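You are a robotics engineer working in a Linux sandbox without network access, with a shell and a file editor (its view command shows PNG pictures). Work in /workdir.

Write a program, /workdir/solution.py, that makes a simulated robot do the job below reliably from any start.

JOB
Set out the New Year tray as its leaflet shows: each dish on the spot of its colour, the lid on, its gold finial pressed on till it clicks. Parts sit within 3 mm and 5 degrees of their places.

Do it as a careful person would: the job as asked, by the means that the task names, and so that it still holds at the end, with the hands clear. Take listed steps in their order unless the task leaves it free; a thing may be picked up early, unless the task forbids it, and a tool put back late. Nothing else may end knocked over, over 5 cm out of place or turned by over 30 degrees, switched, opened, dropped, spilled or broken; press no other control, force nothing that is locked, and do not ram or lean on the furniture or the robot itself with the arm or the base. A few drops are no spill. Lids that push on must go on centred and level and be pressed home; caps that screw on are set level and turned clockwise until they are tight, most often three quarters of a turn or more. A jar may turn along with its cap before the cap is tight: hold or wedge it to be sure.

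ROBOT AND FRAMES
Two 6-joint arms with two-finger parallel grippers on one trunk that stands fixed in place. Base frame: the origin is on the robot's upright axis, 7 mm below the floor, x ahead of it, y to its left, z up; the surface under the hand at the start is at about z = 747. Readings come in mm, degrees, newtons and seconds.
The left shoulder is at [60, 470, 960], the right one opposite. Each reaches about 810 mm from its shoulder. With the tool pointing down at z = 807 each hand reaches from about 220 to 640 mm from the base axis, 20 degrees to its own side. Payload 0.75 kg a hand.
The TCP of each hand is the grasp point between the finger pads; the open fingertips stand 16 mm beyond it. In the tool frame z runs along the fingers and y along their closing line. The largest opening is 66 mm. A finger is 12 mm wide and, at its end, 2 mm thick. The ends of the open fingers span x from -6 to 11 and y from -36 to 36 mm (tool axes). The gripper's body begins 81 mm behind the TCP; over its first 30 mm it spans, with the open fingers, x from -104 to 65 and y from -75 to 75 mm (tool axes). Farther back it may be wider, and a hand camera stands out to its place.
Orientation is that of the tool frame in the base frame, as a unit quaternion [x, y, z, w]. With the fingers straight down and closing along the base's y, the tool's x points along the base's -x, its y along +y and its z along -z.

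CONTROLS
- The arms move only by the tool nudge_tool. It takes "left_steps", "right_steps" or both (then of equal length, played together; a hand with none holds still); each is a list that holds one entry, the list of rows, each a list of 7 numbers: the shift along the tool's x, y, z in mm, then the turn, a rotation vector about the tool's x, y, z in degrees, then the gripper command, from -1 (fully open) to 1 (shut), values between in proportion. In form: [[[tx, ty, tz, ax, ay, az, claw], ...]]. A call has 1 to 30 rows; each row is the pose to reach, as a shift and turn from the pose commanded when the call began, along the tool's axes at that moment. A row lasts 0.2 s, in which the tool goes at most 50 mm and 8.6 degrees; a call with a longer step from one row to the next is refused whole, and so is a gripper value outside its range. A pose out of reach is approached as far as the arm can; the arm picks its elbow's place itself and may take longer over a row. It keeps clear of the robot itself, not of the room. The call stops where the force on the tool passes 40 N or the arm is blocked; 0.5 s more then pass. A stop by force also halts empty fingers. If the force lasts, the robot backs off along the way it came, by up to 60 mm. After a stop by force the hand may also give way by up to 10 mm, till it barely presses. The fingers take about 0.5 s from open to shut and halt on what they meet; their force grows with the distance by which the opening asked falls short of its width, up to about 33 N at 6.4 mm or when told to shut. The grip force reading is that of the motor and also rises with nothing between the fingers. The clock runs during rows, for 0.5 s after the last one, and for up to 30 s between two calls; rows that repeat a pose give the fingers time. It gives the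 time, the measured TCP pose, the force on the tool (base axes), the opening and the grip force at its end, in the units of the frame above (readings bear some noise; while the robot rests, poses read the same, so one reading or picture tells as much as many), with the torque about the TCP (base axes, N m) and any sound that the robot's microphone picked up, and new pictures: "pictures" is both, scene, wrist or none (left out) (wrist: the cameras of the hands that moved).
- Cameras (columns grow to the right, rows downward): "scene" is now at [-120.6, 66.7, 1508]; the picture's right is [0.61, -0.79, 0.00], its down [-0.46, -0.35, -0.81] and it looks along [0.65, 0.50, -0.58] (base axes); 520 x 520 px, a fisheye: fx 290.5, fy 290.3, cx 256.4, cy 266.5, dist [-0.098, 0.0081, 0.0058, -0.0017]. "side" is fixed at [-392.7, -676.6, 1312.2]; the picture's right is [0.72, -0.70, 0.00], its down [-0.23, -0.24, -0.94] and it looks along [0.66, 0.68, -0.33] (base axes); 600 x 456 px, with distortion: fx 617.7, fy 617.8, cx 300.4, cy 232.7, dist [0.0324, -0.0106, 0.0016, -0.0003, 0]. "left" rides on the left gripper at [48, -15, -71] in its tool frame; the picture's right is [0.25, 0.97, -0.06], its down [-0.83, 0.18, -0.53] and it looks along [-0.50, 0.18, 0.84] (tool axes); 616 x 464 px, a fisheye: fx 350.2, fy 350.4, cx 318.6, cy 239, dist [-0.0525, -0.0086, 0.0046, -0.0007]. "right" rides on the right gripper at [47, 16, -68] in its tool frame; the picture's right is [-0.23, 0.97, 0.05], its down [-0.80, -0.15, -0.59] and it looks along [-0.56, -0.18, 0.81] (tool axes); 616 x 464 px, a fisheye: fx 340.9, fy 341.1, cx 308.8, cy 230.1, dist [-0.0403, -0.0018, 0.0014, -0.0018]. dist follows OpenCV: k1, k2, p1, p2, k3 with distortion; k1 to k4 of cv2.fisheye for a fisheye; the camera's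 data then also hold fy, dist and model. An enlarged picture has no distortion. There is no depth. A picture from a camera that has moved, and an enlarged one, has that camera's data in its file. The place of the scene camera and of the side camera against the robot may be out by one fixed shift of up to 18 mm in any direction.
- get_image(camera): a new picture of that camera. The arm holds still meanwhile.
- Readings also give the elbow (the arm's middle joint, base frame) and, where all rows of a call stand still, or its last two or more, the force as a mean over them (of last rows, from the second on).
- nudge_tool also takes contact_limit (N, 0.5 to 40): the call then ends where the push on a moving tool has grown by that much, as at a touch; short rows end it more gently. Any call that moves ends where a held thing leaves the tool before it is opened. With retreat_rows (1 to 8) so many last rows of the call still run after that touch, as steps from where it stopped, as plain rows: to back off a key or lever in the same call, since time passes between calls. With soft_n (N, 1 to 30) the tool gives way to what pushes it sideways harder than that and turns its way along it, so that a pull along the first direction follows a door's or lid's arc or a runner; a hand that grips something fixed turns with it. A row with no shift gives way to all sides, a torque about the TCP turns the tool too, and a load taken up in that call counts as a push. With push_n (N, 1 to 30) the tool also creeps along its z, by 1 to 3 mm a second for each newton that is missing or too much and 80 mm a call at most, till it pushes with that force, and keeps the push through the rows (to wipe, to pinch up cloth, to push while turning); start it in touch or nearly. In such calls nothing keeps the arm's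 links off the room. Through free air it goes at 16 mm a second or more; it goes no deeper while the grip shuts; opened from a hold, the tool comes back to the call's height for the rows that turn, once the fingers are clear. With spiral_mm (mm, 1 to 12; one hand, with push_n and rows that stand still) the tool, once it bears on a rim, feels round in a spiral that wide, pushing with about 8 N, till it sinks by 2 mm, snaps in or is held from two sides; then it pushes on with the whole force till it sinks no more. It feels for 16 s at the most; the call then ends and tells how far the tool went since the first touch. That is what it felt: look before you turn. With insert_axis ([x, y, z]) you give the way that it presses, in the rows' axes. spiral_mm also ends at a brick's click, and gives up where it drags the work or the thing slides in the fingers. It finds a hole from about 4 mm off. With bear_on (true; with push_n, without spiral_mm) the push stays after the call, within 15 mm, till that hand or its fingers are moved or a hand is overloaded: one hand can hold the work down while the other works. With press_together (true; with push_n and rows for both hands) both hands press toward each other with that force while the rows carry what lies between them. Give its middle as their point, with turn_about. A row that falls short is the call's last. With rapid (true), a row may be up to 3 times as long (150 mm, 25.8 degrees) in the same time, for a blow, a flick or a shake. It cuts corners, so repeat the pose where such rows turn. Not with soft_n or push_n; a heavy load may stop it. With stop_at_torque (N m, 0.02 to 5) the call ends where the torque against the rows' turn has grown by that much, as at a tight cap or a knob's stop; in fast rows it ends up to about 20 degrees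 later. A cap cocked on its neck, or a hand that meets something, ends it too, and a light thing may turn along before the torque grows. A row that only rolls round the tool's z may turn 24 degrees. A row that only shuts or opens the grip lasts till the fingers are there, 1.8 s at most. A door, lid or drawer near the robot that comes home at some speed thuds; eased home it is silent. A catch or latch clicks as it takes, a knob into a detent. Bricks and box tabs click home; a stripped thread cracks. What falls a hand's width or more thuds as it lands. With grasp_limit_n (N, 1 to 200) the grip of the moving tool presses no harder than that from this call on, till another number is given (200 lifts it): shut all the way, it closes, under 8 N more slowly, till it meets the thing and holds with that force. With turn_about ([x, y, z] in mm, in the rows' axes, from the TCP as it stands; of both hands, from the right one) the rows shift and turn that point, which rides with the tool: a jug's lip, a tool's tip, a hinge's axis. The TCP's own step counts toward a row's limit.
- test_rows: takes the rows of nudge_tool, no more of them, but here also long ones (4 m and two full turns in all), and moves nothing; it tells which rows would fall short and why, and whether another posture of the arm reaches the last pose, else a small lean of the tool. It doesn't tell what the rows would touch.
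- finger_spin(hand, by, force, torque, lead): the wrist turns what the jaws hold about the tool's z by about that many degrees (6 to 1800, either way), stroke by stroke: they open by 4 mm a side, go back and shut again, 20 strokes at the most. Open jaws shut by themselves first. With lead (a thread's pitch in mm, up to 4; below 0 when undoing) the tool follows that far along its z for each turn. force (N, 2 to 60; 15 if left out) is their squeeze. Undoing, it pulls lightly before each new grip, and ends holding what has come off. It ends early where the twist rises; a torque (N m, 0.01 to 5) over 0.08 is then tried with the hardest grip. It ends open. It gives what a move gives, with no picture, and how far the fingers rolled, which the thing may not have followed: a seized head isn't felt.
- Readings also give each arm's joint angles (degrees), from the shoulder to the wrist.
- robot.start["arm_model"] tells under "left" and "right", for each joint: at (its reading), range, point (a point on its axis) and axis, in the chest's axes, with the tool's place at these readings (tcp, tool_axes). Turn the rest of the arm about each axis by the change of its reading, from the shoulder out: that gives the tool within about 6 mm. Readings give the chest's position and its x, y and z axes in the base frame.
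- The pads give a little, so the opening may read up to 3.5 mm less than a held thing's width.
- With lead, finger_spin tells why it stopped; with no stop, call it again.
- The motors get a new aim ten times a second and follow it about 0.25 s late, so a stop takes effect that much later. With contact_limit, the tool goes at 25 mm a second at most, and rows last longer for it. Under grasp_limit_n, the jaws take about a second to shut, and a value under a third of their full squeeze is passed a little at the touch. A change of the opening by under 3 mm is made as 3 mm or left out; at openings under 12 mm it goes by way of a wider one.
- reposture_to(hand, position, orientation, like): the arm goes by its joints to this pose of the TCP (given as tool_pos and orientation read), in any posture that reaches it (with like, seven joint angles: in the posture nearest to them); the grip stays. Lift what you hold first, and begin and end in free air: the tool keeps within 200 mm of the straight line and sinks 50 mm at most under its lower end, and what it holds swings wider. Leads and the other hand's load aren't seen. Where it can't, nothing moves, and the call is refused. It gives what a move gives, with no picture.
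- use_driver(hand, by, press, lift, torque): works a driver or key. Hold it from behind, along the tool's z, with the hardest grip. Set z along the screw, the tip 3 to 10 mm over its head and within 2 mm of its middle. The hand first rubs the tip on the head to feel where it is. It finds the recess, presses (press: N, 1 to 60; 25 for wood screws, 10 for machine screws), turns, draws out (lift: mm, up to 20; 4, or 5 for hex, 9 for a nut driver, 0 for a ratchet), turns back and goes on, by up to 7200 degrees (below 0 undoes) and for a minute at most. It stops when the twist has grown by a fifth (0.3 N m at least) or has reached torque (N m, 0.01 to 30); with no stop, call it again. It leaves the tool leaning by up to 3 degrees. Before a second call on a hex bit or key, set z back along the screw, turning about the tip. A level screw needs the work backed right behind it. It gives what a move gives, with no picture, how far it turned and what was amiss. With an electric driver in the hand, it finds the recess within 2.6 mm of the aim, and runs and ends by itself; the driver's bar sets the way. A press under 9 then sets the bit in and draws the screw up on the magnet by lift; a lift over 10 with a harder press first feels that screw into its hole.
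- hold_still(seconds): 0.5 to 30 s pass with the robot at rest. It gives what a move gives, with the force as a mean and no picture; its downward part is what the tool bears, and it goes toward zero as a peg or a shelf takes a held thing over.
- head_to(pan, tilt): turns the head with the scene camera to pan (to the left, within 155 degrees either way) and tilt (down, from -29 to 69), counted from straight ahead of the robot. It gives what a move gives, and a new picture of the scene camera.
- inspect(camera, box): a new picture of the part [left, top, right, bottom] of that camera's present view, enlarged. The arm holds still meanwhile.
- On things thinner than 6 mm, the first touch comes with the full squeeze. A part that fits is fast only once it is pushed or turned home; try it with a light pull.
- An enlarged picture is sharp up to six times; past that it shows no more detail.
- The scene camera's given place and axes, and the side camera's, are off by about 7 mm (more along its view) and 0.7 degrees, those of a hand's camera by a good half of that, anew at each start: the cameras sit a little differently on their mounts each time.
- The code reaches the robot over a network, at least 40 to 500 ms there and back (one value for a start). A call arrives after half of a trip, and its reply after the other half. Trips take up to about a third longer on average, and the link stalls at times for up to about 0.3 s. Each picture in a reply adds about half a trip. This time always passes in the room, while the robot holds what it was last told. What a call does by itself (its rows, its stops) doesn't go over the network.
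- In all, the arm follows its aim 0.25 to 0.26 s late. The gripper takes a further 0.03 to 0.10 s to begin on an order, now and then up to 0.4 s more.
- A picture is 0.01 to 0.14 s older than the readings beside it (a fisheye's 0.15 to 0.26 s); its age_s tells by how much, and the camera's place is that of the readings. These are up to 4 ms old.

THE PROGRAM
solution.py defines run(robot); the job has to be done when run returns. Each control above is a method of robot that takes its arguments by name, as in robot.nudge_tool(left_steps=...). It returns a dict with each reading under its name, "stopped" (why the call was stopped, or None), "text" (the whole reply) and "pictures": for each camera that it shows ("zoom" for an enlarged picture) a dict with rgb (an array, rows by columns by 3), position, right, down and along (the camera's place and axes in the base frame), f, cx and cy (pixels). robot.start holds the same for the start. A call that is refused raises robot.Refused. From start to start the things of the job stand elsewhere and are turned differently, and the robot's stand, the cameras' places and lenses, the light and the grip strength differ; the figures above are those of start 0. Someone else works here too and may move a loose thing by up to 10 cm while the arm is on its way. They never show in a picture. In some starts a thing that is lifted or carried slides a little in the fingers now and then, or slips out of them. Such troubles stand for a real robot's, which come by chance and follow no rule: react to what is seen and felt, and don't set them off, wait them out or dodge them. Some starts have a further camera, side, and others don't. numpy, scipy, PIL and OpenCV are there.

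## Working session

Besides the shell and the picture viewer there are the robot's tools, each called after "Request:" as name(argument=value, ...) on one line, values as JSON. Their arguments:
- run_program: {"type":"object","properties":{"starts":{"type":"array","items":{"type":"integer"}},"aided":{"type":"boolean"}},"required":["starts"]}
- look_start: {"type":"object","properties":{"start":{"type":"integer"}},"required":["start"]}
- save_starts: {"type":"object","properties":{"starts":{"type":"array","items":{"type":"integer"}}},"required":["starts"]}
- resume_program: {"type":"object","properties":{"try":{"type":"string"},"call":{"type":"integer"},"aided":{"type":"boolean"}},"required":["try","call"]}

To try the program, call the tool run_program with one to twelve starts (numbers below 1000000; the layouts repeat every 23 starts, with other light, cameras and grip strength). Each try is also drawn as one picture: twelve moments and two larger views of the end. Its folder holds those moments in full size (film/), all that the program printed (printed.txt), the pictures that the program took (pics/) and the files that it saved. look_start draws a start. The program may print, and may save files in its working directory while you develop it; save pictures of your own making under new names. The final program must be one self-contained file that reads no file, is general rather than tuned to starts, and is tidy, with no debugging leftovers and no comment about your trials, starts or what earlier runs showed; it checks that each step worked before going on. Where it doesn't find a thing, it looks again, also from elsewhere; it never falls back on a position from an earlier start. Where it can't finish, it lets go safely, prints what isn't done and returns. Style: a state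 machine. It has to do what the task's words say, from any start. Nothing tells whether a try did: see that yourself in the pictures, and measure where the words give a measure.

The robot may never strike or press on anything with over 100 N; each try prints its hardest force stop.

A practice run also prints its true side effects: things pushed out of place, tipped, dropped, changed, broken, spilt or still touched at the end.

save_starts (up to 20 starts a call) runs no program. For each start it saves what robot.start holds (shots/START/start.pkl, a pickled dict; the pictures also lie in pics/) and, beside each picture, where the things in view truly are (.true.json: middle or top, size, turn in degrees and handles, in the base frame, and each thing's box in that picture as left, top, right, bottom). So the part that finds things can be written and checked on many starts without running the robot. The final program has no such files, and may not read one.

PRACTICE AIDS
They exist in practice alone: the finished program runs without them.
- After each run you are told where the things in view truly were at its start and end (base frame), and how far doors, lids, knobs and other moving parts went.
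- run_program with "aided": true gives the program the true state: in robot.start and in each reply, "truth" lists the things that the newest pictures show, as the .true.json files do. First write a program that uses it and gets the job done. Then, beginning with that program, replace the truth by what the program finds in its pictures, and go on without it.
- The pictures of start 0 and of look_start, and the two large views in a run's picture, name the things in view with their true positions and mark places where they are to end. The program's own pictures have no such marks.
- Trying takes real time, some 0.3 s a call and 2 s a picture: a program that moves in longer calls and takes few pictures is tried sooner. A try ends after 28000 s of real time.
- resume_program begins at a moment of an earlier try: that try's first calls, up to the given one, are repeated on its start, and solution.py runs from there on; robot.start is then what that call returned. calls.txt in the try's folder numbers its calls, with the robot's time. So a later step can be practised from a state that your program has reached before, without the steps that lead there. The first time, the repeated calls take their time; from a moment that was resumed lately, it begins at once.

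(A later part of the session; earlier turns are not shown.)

```bash
cd /workdir && sed -n 1025,1440p solution.py
```

```text
WORK_ZONE = (200, 800), (-300, 810)
TABLE_HEIGHT = 752.0
ON_ITS_SIDE = 70.0
COLOURS = {"green": (0.26, 0.51, 0.23), "white": (0.36, 0.33, 0.31),
           "blue": (0.18, 0.30, 0.52), "yellow": (0.54, 0.40, 0.06)}
WALLS = {"dish": np.vstack([loop_edges(inset(DISH_CORNERS, depth) + z * UP)[:, :3]
                            for depth, z in ((WALL, 24), (WALL, 27), (WALL, 30), (0, 30))]),
         "cup": np.vstack([circle(CUP_RADIUS - CUP_WALL) + z * UP for z in (22, 26, 30)])}
WANTED = Counter({("lid", ""): 1, ("cup", ""): 1, **{("dish", colour): 2 for colour in COLOURS}, ("finial", ""): 1})


def colour_misfits(samples):
    """Within what distance of each of the named colours most of the samples lie."""
    hues = samples / (samples.sum(1, keepdims=True) + 1e-6)
    return np.quantile(norm(hues[:, None] - np.array(list(COLOURS.values())), axis=2), 0.65, axis=0)


def shared_out(misfits, times):
    """Names for patches of colour, each name used so many times."""
    return [list(COLOURS)[k // times] for k in linear_sum_assignment(np.repeat(misfits, times, 1))[1]]


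def colour_of(view, part, others):
    """The colour of a dish's walls. The other parts have none to tell them apart, but the cup has to be golden."""
    if part.kind not in WALLS:
        return ""
    walls = part.outer(WALLS[part.kind])
    walls = walls[view.shows(walls)]
    for other in (part, *others):
        walls = walls[~other.hides(walls, view.camera[:3, 3])]
    if len(walls) < 10:
        return "unseen"
    misfits = colour_misfits(view.colours(walls))
    if part.kind == "cup":
        return "" if misfits[list(COLOURS).index("yellow")] < 0.27 else "other"
    return list(COLOURS)[misfits.argmin()] if misfits.min() < 0.2 else "other"


def right_way_round(view, part):
    """The pose of a part that may lie on its side. Its outline hardly tells foot from mouth, but only the foot is plain."""
    middle = DISH_HEIGHT / 2 * UP
    facing = unit(part.inner(view.camera[:3, 3]) - middle)[2]
    face = part.outer(np.pad(disc(17), ((0, 0), (0, 1))) + (1 + np.sign(facing)) * middle)
    face = face[view.shows(face)]
    if part.kind not in WALLS or tilt_of(part.frame) < ON_ITS_SIDE or abs(facing) < 0.25 or len(face) < 30:
        return part.frame
    colours = view.colours(face)
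    usual = np.median(colours, 0)
    plain = np.quantile(norm(colours - usual, axis=1), 0.8) < 0.18 * norm(usual)
    return part.frame @ pose(part.height * UP, turn([180, 0, 0])) if plain == (facing > 0) else part.frame


def disc(radius, across=11):
    points = grid(*[np.linspace(-radius, radius, across)] * 2)
    return points[norm(points, axis=1) <= radius]


def zone_places(height, spacing):
    return grid(*[np.arange(low, high, spacing) for low, high in WORK_ZONE], [height])


def find_tray(view):
    """The empty tray, its scale chosen so that it stands at about the height of the table."""
    eye, found = view.camera[:3, 3], []
    for scale in (0.9, 0.95, 1.0, 1.05, 1.1):
        tray = Part("tray", np.eye(4), scale)
        for frame in view.search(tray, zone_places(TABLE_HEIGHT, 6), 1):
            ray = np.r_[unit(frame[:3, 3] - eye), 0, 0, 0]
            found.append((view.fit([tray.at(frame)], spread(3, 3, 1, 3) + 30 ** 2 * np.outer(ray, ray)), tray))
    fit, tray = max(found, key=lambda pair: pair[0].match)
    if fit.match < 0.55:
        return None
    ratio = (TABLE_HEIGHT - eye[2]) / (fit.frame[2, 3] - eye[2])
    return replace(tray, frame=pose(eye + ratio * (fit.frame[:3, 3] - eye), fit.frame[:3, :3]), scale=ratio * tray.scale)


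class Table:
    """The tray, the board, the leaflet and the loose parts, as they were last seen."""

    def __init__(self, view, tray):
        self.tray, self.scale, self.level = tray, tray.scale, tray.frame[2, 3]
        self.parts, self.lost = [], {}
        patch = np.pad(disc(0.6 * SPOT_RADIUS), ((0, 0), (0, 1))) + TRAY_FLOOR * UP
        self.spots = shared_out([colour_misfits(view.colours(tray.outer(patch + SPOT_CIRCLE * bearing(45 * k))))
                                 for k in range(8)], 2)
        self.board = self.leaflet = self.order = None

    def find_fixture(self, view, kind, offsets, doubt):
        """The board or the leaflet, at about one of these offsets from the tray."""
        model = Part(kind, np.eye(4), 1.0)
        fits = [view.fit([model.at(frame)], doubt) for frame in view.search(model, self.tray.frame[:3, 3] + offsets, 4)]
        fit = max(fits, key=lambda fit: fit.match, default=None)
        return model.at(fit.frame) if fit and fit.match > 0.35 else None

    def find_board(self, view):
        offsets = grid(np.arange(-120, 120, 5), np.arange(-270, 270, 5), [-BOARD_THICKNESS])
        self.board = self.find_fixture(view, "board", offsets, spread(8, 6, 0.6, 1.5))

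    def read_leaflet(self, view):
        """Find the leaflet behind the tray, and read the order of the dishes from its steps 3 to 6."""
        offsets = grid(np.arange(110, 330, 6), np.arange(-200, 200, 6), [-5])
        self.leaflet = self.find_fixture(view, "leaflet", offsets, spread(10, 6, 1.5, 2))
        if self.leaflet:
            page, patch, misfits = self.leaflet.frame @ PAGE, np.pad(disc(8), ((0, 0), (1, 0))), []
            paper = np.median(view.colours(moved(page, patch + [0, -100, PAGE_ROWS[0] + 15])), 0)
            for step in range(2, 6):
                icon = patch + [0, PAGE_COLUMNS[step % 5 + 1] + 14, PAGE_ROWS[step // 5] - 13]
                misfits.append(colour_misfits(view.colours(moved(page, icon)) / paper))
            dishes = [("dish", colour) for colour in shared_out(np.square(misfits), 1)]
            self.order = [("cup", ""), *dishes, ("lid", ""), ("finial", "")]

    def having(self, kind, colour=""):
        return [part for part in self.parts if (part.kind, part.colour) == (kind, colour)]

    def besides(self, *parts):
        return [other for other in (self.tray, *self.parts) if other not in parts]

    def obstacles(self, part):
        return [*filter(None, (self.board, self.leaflet)), *self.besides(part)]

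    def missing(self):
        return WANTED - Counter((part.kind, part.colour) for part in self.parts)

    def lose(self, part):
        """Take note that a part is no longer where it was."""
        self.parts.remove(part)
        self.lost[part.kind, part.colour] = part

    def places(self, part):
        """The poses in which a part would be in its place."""
        floor = raised(self.tray.frame, TRAY_FLOOR * self.scale)
        if part.kind == "dish":
            return [floor @ upright(SLOT_CIRCLE * self.scale * bearing(45 * k), 45 * k)
                    for k, colour in enumerate(self.spots) if colour == part.colour]
        if part.kind == "finial":
            return [raised(lid.frame, FLANGE_TOP * self.scale) for lid in self.having("lid") if self.in_place(lid)]
        return [floor]

    def sits_at(self, part, place):
        offset = inv(place) @ part.frame
        return (norm(offset[:2, 3]) < 4 and abs(offset[2, 3]) < 2.5 and tilt_of(offset) < 4
                and (part.kind != "dish" or abs(yaw_of(offset)) < 6))

    def in_place(self, part):
        return any(self.sits_at(part, place) for place in self.places(part))

    def free_places(self, part):
        return [place for place in self.places(part)
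                if not any(self.sits_at(twin, place) for twin in self.having(part.kind, part.colour) if twin is not part)]

    def tray_group(self, *without):
        return [self.tray] + [part for part in self.parts if part not in without and self.in_place(part)]

    def open_steps(self):
        return [step for step in self.order or WANTED if sum(map(self.in_place, self.having(*step))) < WANTED[step]]

    def rested(self, view, part, others, flat):
        """A camera tells distance poorly, so slide the part along the line of sight till it rests on something.

        Standing flat, it needs support under much of its foot; tilted, under any point. On the tray it may
        rest at many heights, so from afar its distance stays in doubt there.
        """
        if flat:
            part = part.at(levelled(part.frame))
        ray = part.frame[:3, 3] - view.camera[:3, 3]
        shifts = np.linspace(-0.08, 0.08, 321)[:, None] * ray
        points = part.hull() + shifts[:, None]
        ground = self.level + TRAY_FLOOR * self.scale * (self.tray.beside(points) < 8)
        if self.board:
            ground -= BOARD_THICKNESS * (self.board.beside(points) > 0)
        for other in others:
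            if other.frame[2, 3] < part.frame[2, 3] + 10 and tilt_of(other.frame) < 4 and other is not self.tray:
                top = other.frame[2, 3] + other.scale * other.shape.columns[0].top
                ground = np.maximum(ground, top * (other.beside(points) < -5))
        gaps, lowest = np.quantile(points[..., 2] - ground, (0.17, 0.05) if flat else (0, 0), axis=1)
        misfits = (gaps ** 2 + lowest ** 2) / 0.5 + (norm(shifts, axis=1) / 40) ** 2
        best, weights = misfits.argmin(), np.exp(misfits.min() - misfits)
        rivals = np.pad(shifts - shifts[best], ((0, 0), (0, 3)))
        doubt = (spread(2, 0.2, 0, 1.5) if flat else spread(5, 4, 3, 3)) + rivals.T * weights @ rivals / weights.sum()
        if norm(ray) > 500 and self.tray.beside(points[best]).min() < -5:
            doubt = doubt + spread(1, 1, 2, 1) + np.pad(np.outer(ray, ray), (0, 3)) / 40 ** 2
        return replace(part, frame=pose(shifts[best] - gaps[best] * UP) @ part.frame, doubt=doubt)

    def measure(self, view, part, doubt, tries=120):
        """Fit a part near its pose; it counts as standing flat unless a free pose fits clearly better."""
        others = self.besides(part)
        free = view.fit([part], doubt, others, tries)
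        flat = view.fit([self.rested(view, part.at(free.frame), others, True)], spread(2, 0.5, 0.4, 2), others, 20)
        standing = self.rested(view, part.at(flat.frame), others, True)
        level = abs(flat.frame[2, 3] - standing.frame[2, 3]) + part.radius * np.radians(tilt_of(flat.frame)) < 3.5
        if level and flat.match > (0.85 if tilt_of(free.frame) < 5 else 0.95) * free.match:
            return flat, standing
        if norm(free.frame[:3, 3] - view.camera[:3, 3]) < 300:
            return free, replace(part, frame=free.frame, doubt=spread(2, 2, 1.5, 1.5))
        return free, self.rested(view, part.at(free.frame), others, False)

    def confirm(self, view):
        """Follow the tray and the known parts; forget those that are no longer where they were."""
        group = self.tray_group()
        for doubt, tries in ((spread(3, 1, 0.3, 2), 120), (spread(40, 1, 0.3, 6), 3000)):
            fit = view.fit(group, doubt, self.besides(*group), tries)
            if fit.match > 0.5:
                break
        else:
            return False
        shift(group, upright([*fit.frame[:2, 3], self.level], yaw_of(fit.frame)))
        view.camera = self.tray.frame @ inv(fit.frame) @ view.camera
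        covered = self.covered()
        for part in [part for part in self.parts if not (covered and part in group and part.kind in ("cup", "dish"))]:
            fit, seen = self.measure(view, part, part.doubt + spread(2, 1, 3, 2), 40)
            drift = view.drift(part, fit.frame)
            if fit.match < 0.55 or colour_of(view, part.at(fit.frame), self.besides(part)) != part.colour:
                self.lose(part)
            elif drift > 7 or (part in group and drift > 3 and not self.in_place(seen)):
                part.frame, part.doubt = seen.frame, seen.doubt
            elif part not in group:
                part.doubt = part.doubt + spread(drift / 3, 0, 0, drift / 3)
        return True

    def covered(self):
        """Whether the lid or a fallen part may hide what is in the tray."""
        above = [part for part in self.parts if part.kind == "lid" or not self.in_place(part)]
        return bool(self.missing().keys() & self.lost) or any(self.tray.beside(part.hull()).min() < -5 for part in above)

    def discover(self, view):
        """Look for the missing parts: upright anywhere, then lying any way where they were lost, then tilted anywhere."""
        self.find_standing(view, [0], 0.74)
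        for step in self.missing():
            if step in self.lost:
                self.find_fallen(view, self.lost[step])
        self.find_standing(view, [0, 16], 0.6)

    def find_standing(self, view, leans, least):
        view = view.without([self.leaflet, *self.besides()])
        for kind in ("lid", "cup", "dish", "finial"):
            model, count = Part(kind, np.eye(4), self.scale), [step[0] for step in self.missing().elements()].count(kind)
            found = [self.measure(view, model.at(frame), spread(3, 1, 1, 4) + lean * spread(1.5, 2, 2, 2), 30 + 20 * lean)
                     for lean in leans if count for frame in view.search(model, zone_places(self.level, 5), 2 * count + 3, lean)]
            for fit, part in sorted(found, key=lambda pair: -pair[0].match):
                part.colour = colour_of(view, part, self.besides())
                fresh = view.shows(moved(part.frame, view.outline([part])[:, :3])).mean() > 0.5
                if fit.match > least and fresh and tilt_of(part.frame) < 35 and self.missing()[kind, part.colour]:
                    self.parts.append(part)
                    view.strike(part)

    def find_fallen(self, view, lost):
        others, twins = self.besides(), self.having(lost.kind, lost.colour)

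        def evidence(part, hiding=()):
            known = any(norm(view.pixels(part.middle) - view.pixels(twin.middle)) < 25 for twin in twins)
            return 0 if known or colour_of(view, part, hiding) != lost.colour else view.evidence(part, hiding)

        frames = view.search_fallen(lost, np.r_[lost.frame[:2, 3], self.level + 35] + np.pad(disc(95, 39), ((0, 0), (0, 1))))
        found = [self.measure(view, self.rested(view, lost.at(frame), others, False), spread(3, 5, 3, 3), 60)[1]
                 for frame in likeliest(frames, [evidence(lost.at(frame)) for frame in frames], 6)]
        best = max(found, key=lambda part: evidence(part, others), default=None)
        if best and evidence(best, others) > (0.66 if lost.kind == "finial" else 0.58):
            self.parts.append(best.at(right_way_round(view, best)))

    def free_spots(self, part):
        """Places on the board where the part could be put down, however it is turned."""
        spots = zone_places(self.level, 10)
        spots = spots[self.board.beside(spots) < -0.8 * part.radius] if self.board else spots[:0]
        room = np.min([other.beside(spots) for other in (self.leaflet, *self.besides(part))], 0) - part.radius
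        return spots[room > 4], room[room > 4]


def shift(group, frame):
    """Give the first part of a group a new pose; the rest ride along."""
    change = frame @ inv(group[0].frame)
    for part in group:
        part.frame = change @ part.frame


# ---------------------------------------------------------------- cameras

DOWN = turn([0, 180, 0])


class Head:
    """The head camera. Its place is corrected once the hand has measured the tray."""

    AIMS = ((10, 50), (28, 42), (-6, 58))

    def __init__(self, robot):
        self.robot, self.aim, self.picture, self.correction = robot, None, None, np.eye(4)

    def turn_to(self, aim):
        if aim != self.aim:
            self.aim, self.picture = aim, self.robot.head_to(pan=aim[0], tilt=aim[1])["pictures"]["scene"]

    def view(self, *regions):
        """Enlarged pictures of regions, each given by points, as one view."""
        camera, pictures = self.correction @ camera_of(self.picture), []
        for points in regions:
            pixels = pixels_of(self.picture, moved(inv(camera), points))
            pixels = np.clip(pixels, 0, np.subtract(self.picture["rgb"].shape[1::-1], 1))
            box = [*map(int, pixels.min(0)), *map(int, pixels.max(0))]
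            pictures.append(self.robot.inspect(camera="scene", box=box)["pictures"]["zoom"])
        return joined(pictures, camera)

    def overview(self):
        (near, far), (right, left) = WORK_ZONE
        middle, breaks = (near + far) / 2, np.linspace(right, left, 4)
        return self.view(*[grid(ahead, (low - 15, high + 15), [TABLE_HEIGHT + 13])
                           for ahead in ((near, middle + 20), (middle - 20, far)) for low, high in zip(breaks, breaks[1:])])


class Hand(Arm):
    """An arm with its camera, whose mounting is measured against the fingertips that it sees."""

    def __init__(self, robot, side):
        super().__init__(robot, side)
        picture = robot.start["pictures"][side]
        self.bracket = inv(self.reading) @ camera_of(picture)
        axes = leverage(self.bracket, np.eye(4)) @ np.kron(np.eye(2), self.bracket[:3, :3])
        fingers = Part("fingers", np.eye(4), 1.0, shape=finger_shape(self.gap))
        fit = hand_view(picture, self.bracket).fit([fingers], axes @ spread(2.5, 4.5, 0.25, 0.25) @ axes.T, tries=200)
        self.mount = inv(fit.frame) @ self.bracket if fit.match > 0.7 else self.bracket

    def look(self):
        picture = self.robot.get_image(camera=self.side)["pictures"][self.side]
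        self.reading = camera_of(picture) @ inv(self.bracket)
        view = hand_view(picture, self.mount)
        for piece in finger_pieces(self.gap):
            view.blank(piece)
        view.camera = self.tool @ self.mount
        return view

    def overlook(self, spot, floor):
        """A look from high above a spot on the table, or as near to it as is easy to reach."""
        offset = (spot - self.linkage.shoulder) * [1, 1, 0]
        self.opening = FULL_OPENING
        self.travel(upright(spot, heading(offset)) @ pose([min(470 - norm(offset), 0), 0, 190], DOWN), floor)
        return self.look()

    def sight(self, view, group, others, slacks=()):
        """Find a group of parts, and share what is amiss out between their pose and the tool's.

        slacks are further doubts to be tried if the group is not where it was.
        """
        part, joints, tool = group[0], self.joints, self.tool
        lever = leverage(tool, part.frame)
        own = lever @ self.deviation.doubt(joints) @ lever.T
        reach = own + part.doubt + spread(1.5, 1.5, 0.5, 1)
        least = 0.48 if part.kind == "tray" else 0.6
        fit = view.refit(group, [reach + slack for slack in (0, *slacks)], others, least + 0.1)
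        if fit.match < least or fit.points < 25 or colour_of(view, part.at(fit.frame), others) not in (part.colour, "unseen"):
            return False
        surprise, noise = difference(squared_up(part, fit.frame), part.frame), noise_of(fit)
        doubt = part.doubt
        if surprise @ solve(own + doubt + noise, surprise) > 30:
            displaced = surprise * ([1, 1, 0, 0, 0, 1] if part.kind == "tray" else 1)
            doubt = doubt + np.diag(4 * displaced ** 2)
        gain, back = doubt @ inv(own + doubt + noise), inv(lever)
        self.deviation.learn(joints, self.deviation.at(joints) - back @ surprise, back @ (doubt + noise) @ back.T)
        shift(group, nudged(part.frame, gain @ surprise))
        part.doubt = doubt - gain @ doubt + spread(0.3, 0, 0, 0.15)
        view.camera = self.tool @ self.mount
        return True

    def grip_on(self, view, part, grip, others):
        """The tool's pose in the frame of the part that it holds, as the camera sees it."""
        tool = self.tool
        part = part.at(tool @ inv(grip))
        axes = leverage(tool @ pose(FINGERTIP - 5 * UP), part.frame) @ np.kron(np.eye(2), tool[:3, :3])
        play, *slides = (axes @ np.diag(np.square(sizes)) @ axes.T for sizes in (
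            [0.8, 0.3, 0.7, 0.7, 1.2, 1.2], [3, 0.8, 3, 2, 5, 3], [6, 1, 5, 4, 14, 5]))
        fit = view.refit([part], [play, *slides], others, 0.78)
        if fit.match < 0.45:
            raise Setback(f"the {part} is not to be seen in the fingers")
        surprise, noise = difference(squared_up(part, fit.frame), part.frame), noise_of(fit)
        play = play * max(1, surprise @ solve(play + noise, surprise) / 4)
        return inv(nudged(part.frame, play @ solve(play + noise, surprise))) @ tool

    def gauge(self, tray):
        """Look at the tray from near and far, which tells its true size and how the arm deviates."""
        offset = (tray.frame[:3, 3] - self.linkage.shoulder) * [1, 1, 0]
        stage, distance = upright(tray.frame[:3, 3], heading(offset)), norm(offset)
        looks = []
        for back, side, height, yaw in ((max(90, distance - 470), 0, 220, 0), (max(10, distance - 560), 0, 100, 0),
                                        (70, 70, 150, -60), (70, -70, 150, 60)):
            self.travel(stage @ upright([-back, side, height], yaw) @ pose(rotation=DOWN), tray.frame[2, 3] + 100)
            view = self.look()
            lever = leverage(self.tool, tray.frame)
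            fit = view.fit([tray], spread(12, 8, 1, 2) + lever @ spread(5, 5, 3, 3) @ lever.T, tries=800)
            if fit.match > 0.55:
                looks.append((self.reading, self.joints, inv(fit.frame) @ view.camera))
        if len(looks) < 2:
            raise Setback("the hand camera does not find the tray")

        def errors(x, y, z, yaw, percent):
            """How the arm deviated at each look, if the tray stood there and were so much larger."""
            cameras = [upright([x, y, z], yaw) @ pose(seen[:3, 3] * (1 + percent / 100), seen[:3, :3]) for *_, seen in looks]
            return np.concatenate([difference(camera @ inv(self.mount), look[0]) for camera, look in zip(cameras, looks)])

        noise, guess = spread(0.4, 0.6, 0.2, 0.1), np.r_[tray.frame[:3, 3], yaw_of(tray.frame), 0]
        slopes = np.transpose([errors(*guess + step) - errors(*guess) for step in np.eye(5)])
        weighted = slopes.T @ inv(self.deviation.covariance([(joints, self.deviation.causes(joints), None, noise)
                                                             for _, joints, _ in looks]))
        found = guess - solve(weighted @ slopes + np.diag(np.array([15, 15, 8, 1, 2]) ** -2.0), weighted @ errors(*guess))
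        for (_, joints, _), error in zip(looks, errors(*found).reshape(-1, 6)):
            self.deviation.learn(joints, error, noise)
        return Part("tray", upright(found[:3], found[3]), tray.scale * (1 + found[4] / 100), doubt=spread(0.5, 0, 0, 0.3))


def hand_view(picture, camera):
    return View([picture], camera, 330.0, (-1.25, -0.85), (1.25, 0.8))


def noise_of(fit):
    return 10 * inv(fit.information + 0.01 * np.eye(6))


# ---------------------------------------------------------------- planning
```

```bash
cd /workdir && sed -n 1440,1665p solution.py
```

```text
# How a kind of part is taken: the width between the fingers, how deep they reach and how far the hand
# leans (each with its cost), how far each finger opens to let go, and how many light pushes may seat it.
Handling = namedtuple("Handling", "width depths leans release pushes")
WALL_LEANS = {0: 0, 13: 0.4, 25: 1.3, 36: 2.8, 46: 4.5, 55: 7.5}
HANDLING = {"dish": Handling(WALL, {10: 0, 7.5: 1}, WALL_LEANS, 2.6, 2),
            "cup": Handling(CUP_WALL, {10: 0}, WALL_LEANS, 2.6, 5),
            "lid": Handling(12, {9.5: 0}, {0: 0, 8: 0.5, 16: 2, 24: 4.5, 34: 12}, 8, 3),
            "finial": Handling(30, {13: 0}, {0: 0, 8: 0.5, 16: 2, 24: 4.5, 36: 12, 50: 20}, 8, 2)}

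AMPLE_ROOM = 10.0
TIPPING_RUN_UP, TIPPING_GAP = 18.0, 6.0
# The front and top of the plate that carries the arms, and the corners of the wrist that may meet it.
PLATE_FRONT, PLATE_TOP = 187.0, 850.0
WRIST_CORNERS = np.r_[grid([-104], [-35, 35], [-92, -125]), grid([65], [-35, 35], [-70, -95]),
                      grid([-35, 35], [-75, 75], [-81]), grid([-35, 35], [-40, 40], [-160])]

# grip is the tool's pose in the part's frame; place is where the part is to stand, unless it is only tipped over.
Move = namedtuple("Move", "cost hand part grip place tipping", defaults=[False])


def grip_sites(kind):
    """Points where the fingers can close, each with the direction along their width and a cost."""
    if kind != "dish":
        radius = CUP_RADIUS - CUP_WALL / 2 if kind == "cup" else 0
        return [(radius * bearing(angle), angle + 90, 0) for angle in np.arange(0, 360 if radius else 180, 15.0)]
    corners = inset(DISH_CORNERS, WALL / 2)
    walls = np.roll(corners, -1, 0) - corners
    return [(corners[k] + share * walls[k], heading(walls[k]), cost) for k, share, cost in (
        (2, 0.5, 0), (3, 0.5, 0), (0, 0.48, 0), (5, 0.52, 0), (0, 0.62, 0.8), (5, 0.38, 0.8), (0, 0.34, 0.8), (5, 0.66, 0.8))]


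def grips_of(part):
    """The ways to take a part, and what each costs."""
    handling, grips, costs = HANDLING[part.kind], [], []
    leans = sorted({way * lean for lean in handling.leans for way in (-1, 1)})
    for (point, yaw, cost), flip, lean, depth in product(grip_sites(part.kind), (0, 180), leans, handling.depths):
        costs.append(cost + handling.depths[depth] + handling.leans[abs(lean)])
        depth = depth * min(part.scale, 1) - 4 * abs(np.sin(np.radians(lean)))
        grips.append(upright(part.scale * point + (part.height - depth / 2) * UP, yaw + flip)
                     @ pose(rotation=turn([0, 180 + lean, 0])) @ pose(depth / 2 / np.cos(np.radians(lean)) * UP - FINGERTIP))
    room = room_inside(part, np.array(grips), WALL + 8)
    return np.array(grips)[room > 0], (costs + 0.1 * np.maximum(3 - room, 0) ** 2)[room > 0]


def hand_at(tools, gap):
    return np.einsum("kij,pj->kpi", tools[:, :3, :3], hand_points(gap), optimize=True) + tools[:, None, :3, 3]


def room_inside(part, grips, gap):
    """How near the finger in a dish comes to the walls other than the one that it grips."""
    if part.kind != "dish":
        return np.full(len(grips), AMPLE_ROOM)
    points, walls = hand_at(grips, gap), side_planes(part.scale * inset(DISH_CORNERS, WALL))
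    beyond = points @ walls[:, :3].T + walls[:, 3]
    gripped = abs(grips[:, None, :3, 1] @ walls[:, :3].T) > 0.85
    room = np.maximum(-np.where(gripped, -np.inf, beyond).max(2), points[..., 2] - part.height)
    inner = (np.where(gripped, beyond, -np.inf).max(2) < 0) & (beyond.max(2) < 20)
    return np.where(inner, room, AMPLE_ROOM).min(1)


def room_for(tools, gap, others):
    """How near the hand comes to other things in each of its poses, up to an ample distance."""
    points, room = hand_at(tools, gap), np.full(len(tools), AMPLE_ROOM)
    owners, numbers = np.nonzero(points[..., 2] < AMPLE_ROOM + max(
        other.frame[2, 3] + other.height for other in others if other.kind != "leaflet"))
    low = points[owners, numbers]
    x, y, z = low.T.copy()
    for other in others:
        if other.kind == "leaflet":
            near = other.clearance(tools[:, :3, 3]) < 170
            room[near] = np.minimum(room[near], other.clearance(points[near]).min(1) - 20)
            continue
        near = z < other.frame[2, 3] + other.height + AMPLE_ROOM
        if other.kind != "board":
            near &= (x - other.frame[0, 3]) ** 2 + (y - other.frame[1, 3]) ** 2 < (other.radius + AMPLE_ROOM) ** 2
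        np.minimum.at(room, owners[near], other.clearance(low[near]))
    return room


def reach_costs(hand, tools):
    """How awkward tool poses are for the arm, and the wrist's spin in each."""
    tools = nudged(tools, -hand.deviation.at(hand.linkage.joints(pose(tools[:, :3, 3].mean(0), DOWN))))
    low, high = (hand.linkage.joints(raised(tools, height)) for height in (0, 55))
    margin = np.minimum(hand.linkage.margin(low), hand.linkage.margin(high))
    costs = 3 * (np.maximum(40 - margin, 0) / 28) ** 2 + (low[:, 3] / 45) ** 2 + np.maximum(15 - margin, 0)
    x, _, z = np.moveaxis(tools[:, :3, :3] @ WRIST_CORNERS.T + tools[:, :3, 3:], 1, 0)
    clear = ((x > PLATE_FRONT) | (z > PLATE_TOP)).all(1)
    return np.where(clear & (margin > 5), costs, np.inf), low[:, 5]


class Planner:
    """Finds the easiest way to bring one part to its place, if need be by way of a free spot."""

    def __init__(self, table, hands, part, whim):
        """whim varies the costs, so that a way that has failed is not chosen again and again."""
        self.table, self.hands, self.part = table, hands, part
        self.others = table.obstacles(part)
        self.width = HANDLING[part.kind].width * part.scale
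        self.grips, self.costs = grips_of(part)
        self.costs += min(whim, 3) * np.random.default_rng(whim).random(len(self.costs))

    def ends(self, hand, frames, taking):
        """Costs and wrist spins, by pose and grip, of taking or leaving the part in these poses."""
        if len(frames) > 24:
            return np.concatenate([self.ends(hand, some, taking) for some in (frames[:24], frames[24:])], 1)
        tools = (np.asarray(frames)[:, None] @ self.grips).reshape(-1, 4, 4)
        costs, spins = reach_costs(hand, tools)
        if tilt_of(frames[0]) > 4:
            costs = np.maximum(costs, reach_costs(hand, np.vstack([levelled(frame) @ self.grips for frame in frames]))[0])
        able = np.isfinite(costs)
        if taking:
            room = room_for(tools[able], self.width + 8, self.others)
            costs[able] += np.where(room > 0, 0.15 * np.maximum(5 - room, 0) ** 2, np.inf)
        else:
            room = room_for(tools[able], self.width + 2 * HANDLING[self.part.kind].release, self.others)
            costs[able] += np.where(room > -5.5, 0.12 * np.maximum(2 - room, 0) ** 2, np.inf)
        return costs.reshape(len(frames), -1), spins.reshape(len(frames), -1)

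    def legs(self, starts, goals):
        """The best move for each pair of a start and a goal, by start and goal."""
        totals = []
        for hand in self.hands:
            (taking, before), (leaving, after) = self.ends(hand, starts, True), self.ends(hand, goals, False)
            totals.append(taking[:, None] + leaving + self.costs + ((before[:, None] - after) / 200) ** 2)
        totals = np.concatenate(totals, -1)
        return [[Move(costs.min(), self.hands[costs.argmin() // len(self.grips)], self.part,
                      self.grips[costs.argmin() % len(self.grips)], goal) for costs, goal in zip(row, goals)] for row in totals]

    def goals(self):
        yaws = [0] if self.part.kind == "dish" else range(0, 360, 15)
        return [place @ upright([0, 0, 0], yaw) for place in self.table.free_places(self.part) for yaw in yaws]

    def direct(self):
        return cheapest(self.legs([self.part.frame], self.goals())[0])

    def stopovers(self):
        """Poses on free spots of the board, within both arms' reach if possible, and what the lack of room costs at each."""
        spots, room = self.table.free_spots(self.part)
        frames, costs = [], []
        while len(spots) and len(frames) < 140:
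            stretch = np.max([norm(spots - hand.linkage.shoulder, axis=1) for hand in self.hands], 0)
            best = (np.minimum(room, 16) - 0.08 * stretch).argmax()
            frames += [upright(spots[best], yaw) for yaw in range(0, 360, 30)]
            costs += [0.02 * max(14 - room[best], 0) ** 2] * 12
            far = norm(spots - spots[best], axis=1) > 35
            spots, room = spots[far], room[far]
        return frames, costs

    def indirect(self):
        """The first of two moves, with the cost of both."""
        frames, costs = self.stopovers()
        if not frames:
            return None
        return cheapest(first._replace(cost=first.cost + cheapest(seconds).cost + cost + 3) for first, seconds, cost
                        in zip(self.legs([self.part.frame], frames)[0], self.legs(frames, self.goals()), costs))

    def aside(self, away):
        """A move that only takes the part from where it is, and keeps it away from a pose."""
        frames, costs = self.stopovers()
        if not frames:
            return None
        return cheapest(move._replace(cost=move.cost + cost) for move, cost in zip(self.legs([self.part.frame], frames)[0], costs)
                        if min(apart(move.place, away), apart(move.place, self.part.frame)) > 100)

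    def tip_over(self):
        """A move that starts in front of the top of the rim of a part that lies on its side."""
        part = self.part
        rim = part.outer(part.shape.footprint + part.shape.height * UP)
        start = upright(rim[rim[:, 2].argmax()], heading(part.frame[:3, 2])) @ pose([TIPPING_RUN_UP, 0, -10])
        yaws, leans = grid(range(0, 360, 30), (-25, 0, 25)).T
        tools = start @ upright([0, 0, 0], yaws) @ pose(rotation=turn(np.outer(180 + leans, [0, 1, 0]))) @ pose(-FINGERTIP)
        costs = abs(leans) / 8 + abs(bearing(yaws)[:, 1]) + 4 * tools[:, :3, 2] @ start[:3, 0]
        costs[room_for(tools, TIPPING_GAP, [part, *self.others]) < 2] = np.inf
        return cheapest(Move(cost, hand, part, inv(part.frame) @ tool, part.frame, True) for hand in self.hands
                        for tool, cost in zip(tools, costs + reach_costs(hand, tools)[0]))

    def resting_place(self, hand, grip):
        """The handiest free spot for the part that the hand holds; None if there is none."""
        frames, costs = self.stopovers()
        if not frames:
            return None
        self.grips = grip[None]
        efforts, spins = self.ends(hand, frames, False)
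        costs = costs + efforts[:, 0] + ((spins[:, 0] - hand.joints[5]) / 100) ** 2 + apart(np.array(frames), self.part.frame) / 100
        return frames[costs.argmin()] if costs.min() < np.inf else None


def cheapest(moves):
    return min(filter(None, moves), key=lambda move: move.cost, default=None)


def next_move(table, hands, parts, whim):
    """The best move toward getting one of the parts placed; None if there is none."""
    planners = [Planner(table, hands, part, whim) for part in parts]
    move = cheapest(planner.direct() for planner in planners)
    if move.cost > 3.5:
        move = cheapest([move, *(planner.indirect() for planner in planners)])
    if move.cost > 12:
        move = cheapest([move, *(planner.tip_over() for planner in planners if tilt_of(planner.part.frame) > ON_ITS_SIDE)])
    if move.cost == np.inf:
        loose = [other for other in table.parts if other not in parts and not table.in_place(other)]
        nearest = [other for other in loose if apart(other.frame, parts[0].frame) < other.radius + parts[0].radius + 15]
        move = cheapest([move, *(Planner(table, hands, other, whim).aside(parts[0].frame) for other in nearest)])
    return move if move.cost < np.inf else None


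def route(hand, part, grip, goal):
    """Poses of a held, level part on its way to the goal, bowed toward the shoulder where reach calls for it."""
    shares = np.linspace(0, 1, 25)
    line = np.linspace(part.frame[:3, 3], goal[:3, 3], len(shares))
    inward = np.sin(np.pi * shares)[:, None] * unit((hand.linkage.shoulder - line) * [1, 1, 0])
    spin = yaw_of(inv(part.frame) @ goal)
    for bow, extra in product((0, 40, 80, -60, 130, 200), (0, -360, 360)):
        frames = upright(line + bow * inward, yaw_of(part.frame) + shares * (spin + extra))
        joints = np.array([hand.posture(frame @ grip) for frame in frames])
        if hand.linkage.margin(joints).min() > 3 and abs(np.diff(joints, axis=0)).max() < 60:
            return frames
    raise Setback(f"there is no way to carry the {part}")


# ---------------------------------------------------------------- the job

MOST_MOVES, MOST_SETBACKS_IN_A_ROW = 60, 8
TRAVEL_HEIGHT, HOVER = 125.0, 50.0
EMPTY_GAP, UNSURE_HEIGHT = 0.8, 12.0
```

```bash
cd /workdir && sed -n 1665,2102p solution.py
```

```text
EMPTY_GAP, UNSURE_HEIGHT = 0.8, 12.0
# The ways in which a part may have left the pose in which it was last seen.
PUSHED, TIPPED, TURNED = spread(45, 1, 0, 4), spread(10, 10, 7, 8), spread(0, 0, 0, 30)


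class Job:
    """The state machine. Each state is a method that does one step and returns the next state."""

    def __init__(self, robot):
        self.robot, self.head = robot, Head(robot)
        self.hands = [Hand(robot, side) for side in ("left", "right")]
        self.table = None
        self.surveyed = self.clicked = False
        self.moves = self.setbacks = 0
        self.hand = self.part = self.grip = self.origin = self.anchor = self.target = self.first_step = None
        self.holding = self.placing = self.returning = False

    def run(self):
        state = self.prepare
        while state:
            try:
                state = state()
            except (Setback, self.robot.Refused) as trouble:
                print(f"Setback in {state.__name__}: {trouble}")
                self.setbacks += 1
                state = self.recover if self.setbacks <= MOST_SETBACKS_IN_A_ROW else self.finish
            except Impasse as trouble:
                print(f"Cannot go on: {trouble}")
                state = self.finish

    # ---- looking round

    def prepare(self):
        """Find and measure the tray, then the board and the leaflet."""
        self.park()
        for aim in Head.AIMS:
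            self.head.turn_to(aim)
            view = self.head.overview()
            rough = find_tray(view)
            if rough:
                break
        else:
            raise Impasse("the tray is not to be seen")
        tray = self.nearest_hand(rough).gauge(rough)
        seen = inv(rough.frame) @ view.camera
        view.camera = tray.frame @ pose(seen[:3, 3] * tray.scale / rough.scale, seen[:3, :3])
        self.head.correction = view.camera @ inv(camera_of(self.head.picture))
        table = Table(view, tray)
        table.find_board(view)
        self.park()
        for aim in Head.AIMS:
            self.head.turn_to(aim)
            table.read_leaflet(self.head.view(tray.frame[:3, 3] + grid((170, 380), (-330, 300), (0, 270))))
            if table.leaflet:
                self.table = table
                table.discover(view)
                self.surveyed = not table.missing()
                return self.choose if self.surveyed else self.survey
        raise Impasse("the leaflet cannot be read")

    def survey(self):
        """See where everything is now, looking from elsewhere for what is missing."""
        self.park()
        for aim in Head.AIMS:
            self.head.turn_to(aim)
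            view = self.head.overview()
            if self.table.confirm(view):
                self.table.discover(view)
                self.surveyed = True
                if not self.table.missing():
                    return self.choose
        if not self.surveyed:
            raise Setback("the tray is no longer to be seen")
        return self.search

    def search(self):
        """Look for the missing parts with the hand cameras."""
        table = self.table
        for hand in self.hands:
            self.park(but=hand)
            shoulder = np.r_[hand.linkage.shoulder[:2], table.level]
            toward = heading(table.tray.frame[:3, 3] - shoulder)
            last_places = [np.r_[table.lost[step].frame[:2, 3], table.level] for step in table.missing() if step in table.lost]
            sweep = [shoulder + 430 * bearing(azimuth) for azimuth in (toward - 40, toward - 10, min(toward + 30, 40))]
            for spot in [spot for spot in last_places if norm(spot - shoulder) < 700] + sweep:
                table.discover(hand.overlook(spot, self.floor))
                if not table.missing():
                    return self.choose
        return self.choose

    def verify(self):
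        """Look from above at a part whose height the head camera could not tell."""
        table, part = self.table, self.part
        hand = self.hand = self.nearest_hand(table.tray)
        self.park(but=hand)
        view, group = hand.overlook(np.r_[part.middle[:2], table.level], self.floor), table.tray_group(part)
        hand.sight(view, group, table.besides(*group))
        if not hand.sight(view, [part], [], (TIPPED,)) or part.doubt[2, 2] > UNSURE_HEIGHT ** 2:
            table.lose(part)
            raise Setback(f"the {part} is not where it seemed to be")
        return self.choose

    def choose(self):
        """Plan the next move, in the leaflet's order."""
        table, steps = self.table, self.table.open_steps()
        if self.clicked:
            return self.finish
        self.part = max(table.besides(), key=lambda part: part.doubt[2, 2])
        if self.part.doubt[2, 2] > UNSURE_HEIGHT ** 2:
            return self.verify
        step = steps[0] if steps else ("finial", "")
        if step[0] == "lid" and not self.surveyed:
            return self.survey
        parts = [part for part in table.having(*step) if not (steps and table.in_place(part))]
        move = None if table.missing()[step] else next_move(table, self.hands, parts, self.setbacks)
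        if not self.surveyed and not (move and table.in_place(move.part.at(move.place))):
            return self.survey
        if move is None:
            raise Setback(f"the {' '.join(step[::-1]).strip()} " + ("is not to be seen" if table.missing()[step] else "cannot be taken"))
        self.moves += 1
        if self.moves > MOST_MOVES:
            raise Impasse("the parts do not stay in their places")
        self.hand, self.part, self.grip, self.origin = move.hand, move.part, move.grip, move.part.frame
        self.head_for(move.place)
        self.first_step = self.tip_over if move.tipping else self.approach
        return self.first_step if self.hand.deviation.sightings else self.take_bearings

    def take_bearings(self):
        """Learn how an arm deviates from all that its camera sees, since any one thing may have been moved."""
        self.park(but=self.hand)
        view = self.hand.overlook(self.part.frame[:3, 3], self.floor)
        if not self.hand.sight(view, [replace(part, doubt=spread(2, 1, 0.3, 0.5)) for part in self.table.besides()], []):
            raise Setback(f"the {self.hand.side} hand's camera does not find the parts")
        return self.first_step

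    # ---- moving one part

    def approach(self):
        """Hover over the part and find it with the hand camera."""
        hand, part = self.hand, self.part
        self.park(but=hand)
        hand.opening = self.width + 14
        hand.travel(raised(part.frame, HOVER + 2 * np.sqrt(part.doubt[2, 2])) @ self.grip, self.floor)
        view = hand.look()
        self.find_part(view)
        for other in self.table.besides(part, *self.table.tray_group()):
            if other.beside(moved(part.frame @ self.grip, FINGERTIP)) < 25:
                hand.sight(view, [other], self.table.besides(other))
        return self.grasp

    def grasp(self):
        """Straddle the part, shut the fingers and check that it is between them."""
        hand, part = self.hand, self.part
        room = min(*room_for((part.frame @ self.grip)[None], self.width + 8, self.table.obstacles(part)),
                   *room_inside(part, self.grip[None], self.width + 8) + 3)
        if room < 7:
            hand.opening = self.width + max(room + 4, 7)
        for _ in range(4):
            hand.settle(part.frame @ raised(self.grip, 19), 1.2)
            self.find_part(hand.look())
            if apart(hand.tool, part.frame @ raised(self.grip, 19)) < 2.5:
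                break
        else:
            raise Setback(f"the hand does not come to rest over the {part}")
        self.surveyed, aim = False, part.frame @ self.grip
        hand.move(aim, 6)
        if hand.tool[2, 3] > aim[2, 3] + 2 or apart(hand.tool, aim) > (1.8 if self.width > 5 else 3):
            hand.settle(aim, 1.2)
        if hand.tool[2, 3] > aim[2, 3] + 4:
            raise Setback(f"the fingers do not get down on the {part}")
        hand.set_opening(0)
        if not self.has_hold():
            hand.set_opening(hand.gap + 6)
            raise Setback(f"the fingers did not close on the {part}")
        self.holding, self.returning, hand.clicks = True, False, 0
        self.grip = self.grip @ pose((inv(part.frame @ self.grip) @ hand.tool)[:3, 3] * [1, 0, 1])
        return self.press if part.kind == "finial" and norm(difference(part.frame, self.goal)[:3]) < 5 else self.lift

    def lift(self):
        """Raise the part a little and see how it hangs in the fingers."""
        self.hand.move(raised(self.hand.tool, 10), 4)
        self.check_hold(self.hand.look())
        return self.carry

    def carry(self):
        """Take the part, level, to above its goal, passing just over what stands in the way."""
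        hand, part = self.hand, self.part
        part.frame = hand.tool @ inv(self.grip)
        others = self.table.besides(part)
        way = route(hand, part, self.grip, raised(self.goal, 40))
        tops = [other.hull()[:, 2].max() for other in others if other.beside(way[:, :3, 3]).min() < part.radius + 15]
        way[:, 2, 3] = max([self.table.level + DISH_HEIGHT * part.scale, *tops]) + 11
        if tilt_of(part.frame) > 10:
            hand.move(raised(hand.tool, max(way[0, 2, 3] - part.hull()[:, 2].min(), 0)), 8)
        for _ in range(3):
            hand.move(way[0] @ self.grip, 12)
            if hand.tool[2, 3] > (way[0] @ self.grip)[2, 3] - 3:
                break
        hand.regain_command()
        hand.follow(hand.paced([hand.posture(frame @ self.grip) for frame in way], 22))
        self.watch()
        return self.lower

    def lower(self):
        """Bring the part down, lining it up above each edge that it has to pass."""
        hand, kind = self.hand, self.part.kind
        for attempt in range(4):
            for height in self.gates():
                self.line_up(height)
            height = self.release_height()
            hand.move(raised(self.goal, height - 0.3) @ self.grip, 3, free=False)
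            aside, high = self.watch()
            for _ in range(HANDLING[kind].pushes if self.placing else 0):
                if high < height + 0.8 or aside > 2.5 or (kind == "dish" and high > height + 4):
                    break
                hand.bear_down(3)
                aside, high = self.watch()
            if self.placing and kind in ("cup", "finial") and high < 5:
                return self.press
            if high < height + (2.5 if self.placing else 6 + 3 * attempt):
                return self.regrip if self.placing and kind == "dish" and high > 1.2 else self.release
            hand.move(raised(hand.tool, 10), 4)
        raise Setback(f"the {self.part} does not go down into its place")

    def regrip(self):
        """Let a dish sink the last of its way, then take it again, since it may stick and need a push."""
        hand = self.hand
        hand.relax()
        hand.set_opening(hand.gap + 2 * HANDLING["dish"].release)
        hand.set_opening(0)
        return self.press if self.has_hold() else self.release

    def press(self):
        """Press the cup or a dish lightly into its place, or the finial on, harder and harder, till it clicks."""
        hand, finial = self.hand, self.part.kind == "finial"
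        for _ in range(20 if finial else 5):
            if hand.clicks or hand.force[2] > (35 if finial else 10):
                break
            hand.bear_down(3)
        self.clicked = finial and hand.clicks > 0
        return self.release

    def release(self):
        """Let go, draw back and check where the part stands."""
        hand, part, table = self.hand, self.part, self.table
        self.let_go()
        part.frame = self.goal
        view = hand.look()
        self.find_anchor(view)
        fit, seen = table.measure(view, part, spread(2.5, 2.5, 3, 2.5))
        if fit.match < 0.5:
            table.lose(part)
            raise Setback(f"the {part} is not where it was put")
        part.frame, part.doubt = seen.frame, seen.doubt
        if self.placing and not table.in_place(part):
            raise Setback(f"the {part} does not sit in its place")
        if self.placing and part.kind == "finial" and not self.clicked:
            raise Setback("the finial has not clicked")
        if self.returning:
            return self.survey
        if self.placing:
            self.setbacks = 0
        return self.choose

    # ---- trouble and the end

    def tip_over(self):
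        """Push a part that lies on its side back onto its foot, then see how it stands."""
        hand, part = self.hand, self.part
        self.park(but=hand)
        self.find_part(hand.overlook(np.r_[part.middle[:2], self.table.level], self.floor))
        self.surveyed, hand.opening, start = False, TIPPING_GAP, part.frame @ self.grip
        hand.travel(start, self.floor)
        hand.move(pose(-(TIPPING_RUN_UP + part.height) * bearing(heading(part.frame[:3, 2]))) @ start, 4, free=False)
        return self.survey

    def recover(self):
        """Put down what is still held, then look at everything again."""
        self.surveyed = False
        if self.holding and self.hand.gap < EMPTY_GAP:
            self.holding = False
            self.part.frame = self.hand.tool @ inv(self.grip)
            self.table.lose(self.part)
        if self.holding and not self.returning:
            spot = Planner(self.table, self.hands, self.part, 0).resting_place(self.hand, self.grip)
            self.head_for(self.origin if spot is None else spot)
            self.returning = True
            return self.carry
        self.set_down()
        if self.hand and self.setbacks % 3 == 0:
            self.park()
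            self.hand.deviation = Deviation(self.hand.linkage)
        return self.survey if self.table else self.prepare

    def finish(self):
        """Let go, draw both hands back and tell how the job stands."""
        for step in (self.set_down, self.park):
            try:
                step()
            except (Setback, self.robot.Refused) as trouble:
                print(f"While drawing back: {trouble}")
        undone = [" ".join(step[::-1]).strip() for step in (self.table.open_steps() if self.table else WANTED)]
        if undone or not self.clicked:
            print("Not done:", ", ".join(undone) or "the finial has not clicked")
        else:
            print("Done: the dishes are on their spots, the lid is on and the finial has clicked.")

    # ---- helpers of the states

    @property
    def floor(self):
        return (self.table.level if self.table else TABLE_HEIGHT + 30) + TRAVEL_HEIGHT

    @property
    def width(self):
        return HANDLING[self.part.kind].width * self.part.scale

    @property
    def foot(self):
        """The points of the part that are lined up; how a round part is turned hardly matters."""
        return DISH_CORNERS if self.part.kind == "dish" else circle(0.3 * self.part.radius)

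    @property
    def goal(self):
        return self.anchor.frame @ self.target if self.placing else self.target

    def head_for(self, place):
        """A place in the tray or on the lid moves with it; any other is fixed."""
        self.placing = self.table.in_place(self.part.at(place))
        self.anchor = self.table.having("lid")[0] if self.placing and self.part.kind == "finial" else self.table.tray
        self.target = inv(self.anchor.frame) @ place if self.placing else place

    def park(self, but=None):
        for hand in self.hands:
            if hand is not but:
                hand.park(self.floor)

    def nearest_hand(self, part):
        return min(self.hands, key=lambda hand: norm(part.middle - hand.linkage.shoulder))

    def has_hold(self):
        return max(self.width - 4, EMPTY_GAP) < self.hand.gap < self.width + 2.5

    def find_part(self, view):
        """See the part with the hand camera, and check that it lies as the plan took it to."""
        hand, part = self.hand, self.part
        if not hand.sight(view, [part], self.table.besides(part), (PUSHED, TIPPED, PUSHED + TURNED)):
            self.table.lose(part)
            raise Setback(f"the {part} is not where it was")
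        part.frame = right_way_round(view, part)
        if part.gone_from(self.origin) > 12:
            raise Setback(f"the {part} has been moved")
        if hand.linkage.margin(hand.posture(part.frame @ self.grip)) < 2:
            raise Setback(f"the {part} is out of reach")

    def find_anchor(self, view):
        """Check the hand's pose against the tray or the lid, or against the parts round a free spot."""
        hand, table = self.hand, self.table
        if not self.placing:
            others = [other for other in table.besides(self.part, *table.tray_group()) if view.shows(other.hull()).mean() > 0.6]
            for other in sorted(others, key=lambda other: apart(other.frame, self.goal))[:2]:
                hand.sight(view, [other], table.besides(other))
            return
        group = table.tray_group(self.part)
        shown = group if self.anchor is table.tray else [self.anchor]
        before = self.anchor.frame
        if not hand.sight(view, shown, table.besides(*shown), (PUSHED,)):
            raise Setback(f"the {self.anchor} is not where it was")
        if shown is not group:
            shift(table.tray_group(self.part, self.anchor), self.anchor.frame @ inv(before) @ table.tray.frame)
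        if apart(self.anchor.frame, before) > 10:
            raise Setback(f"the {self.anchor} has moved")

    def check_hold(self, view):
        if not self.has_hold():
            raise Setback(f"the {self.part} has slipped out")
        self.grip = self.hand.grip_on(view, self.part, self.grip, self.table.besides(self.part))
        self.part.frame = self.hand.tool @ inv(self.grip)

    def watch(self):
        """See the held part and its goal in one picture. Tells how far aside and how high its foot is."""
        view, part = self.hand.look(), self.part
        self.check_hold(view)
        self.find_anchor(view)
        part.frame = self.hand.tool @ inv(self.grip)
        errors = part.outer(self.foot) - part.at(self.goal).outer(self.foot)
        return norm(errors[:, :2], axis=1).max(), errors[:, 2].mean()

    def gates(self):
        """Heights over the goal at which the part's foot is just above edges that it has to pass."""
        edges = {"cup": [DIVIDER_TOP - TRAY_FLOOR], "dish": [DISH_HEIGHT, RIM_TOP - TRAY_FLOOR, DIVIDER_TOP - TRAY_FLOOR],
                 "lid": [DISH_HEIGHT, RIM_TOP - TRAY_FLOOR], "finial": [STUD_TOP - FLANGE_TOP]}
        return self.part.scale * np.array(edges[self.part.kind] if self.placing else [DISH_HEIGHT]) + 3

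    def line_up(self, height):
        """Bring the held part to so high over its goal, until the camera agrees."""
        tolerance = 0.9 if self.placing and height < 25 else 1.8
        for attempt in range(4):
            foot = moved(inv(self.grip), self.part.scale * self.foot)
            self.hand.settle(raised(self.goal, height) @ self.grip, tolerance, foot)
            aside = self.watch()[0]
            if aside < tolerance * (1.25 + 0.25 * attempt):
                return
        if aside > 5:
            raise Setback(f"the {self.part} cannot be lined up")

    def release_height(self):
        """Between close neighbours the part is let go a little high, where the fingers have room to open."""
        heights = np.arange(0, 4.0)
        tools = np.array([raised(self.goal, height) @ self.grip for height in heights])
        room = room_for(tools, self.width + 2 * HANDLING[self.part.kind].release, self.table.besides(self.part))
        return heights[min((room < -0.7).sum(), len(heights) - 1)]

    def let_go(self):
        hand = self.hand
        with suppress(Setback):
            hand.relax()
        self.holding = False
        hand.set_opening(hand.gap + 2 * HANDLING[self.part.kind].release)
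        tool = hand.tool
        hand.move(raised(tool, 14), 4)
        hand.move(raised(tool, HOVER), 20)

    def set_down(self):
        """As a last resort, lower what is held onto whatever is under it, and let go."""
        if self.holding:
            hand = self.hand
            with suppress(Setback):
                for _ in range(30):
                    before = hand.tool
                    hand.move(raised(before, -5), 3, free=False)
                    if hand.tool[2, 3] > before[2, 3] - 1:
                        break
            self.let_go()


def run(robot):
    Job(robot).run()
```

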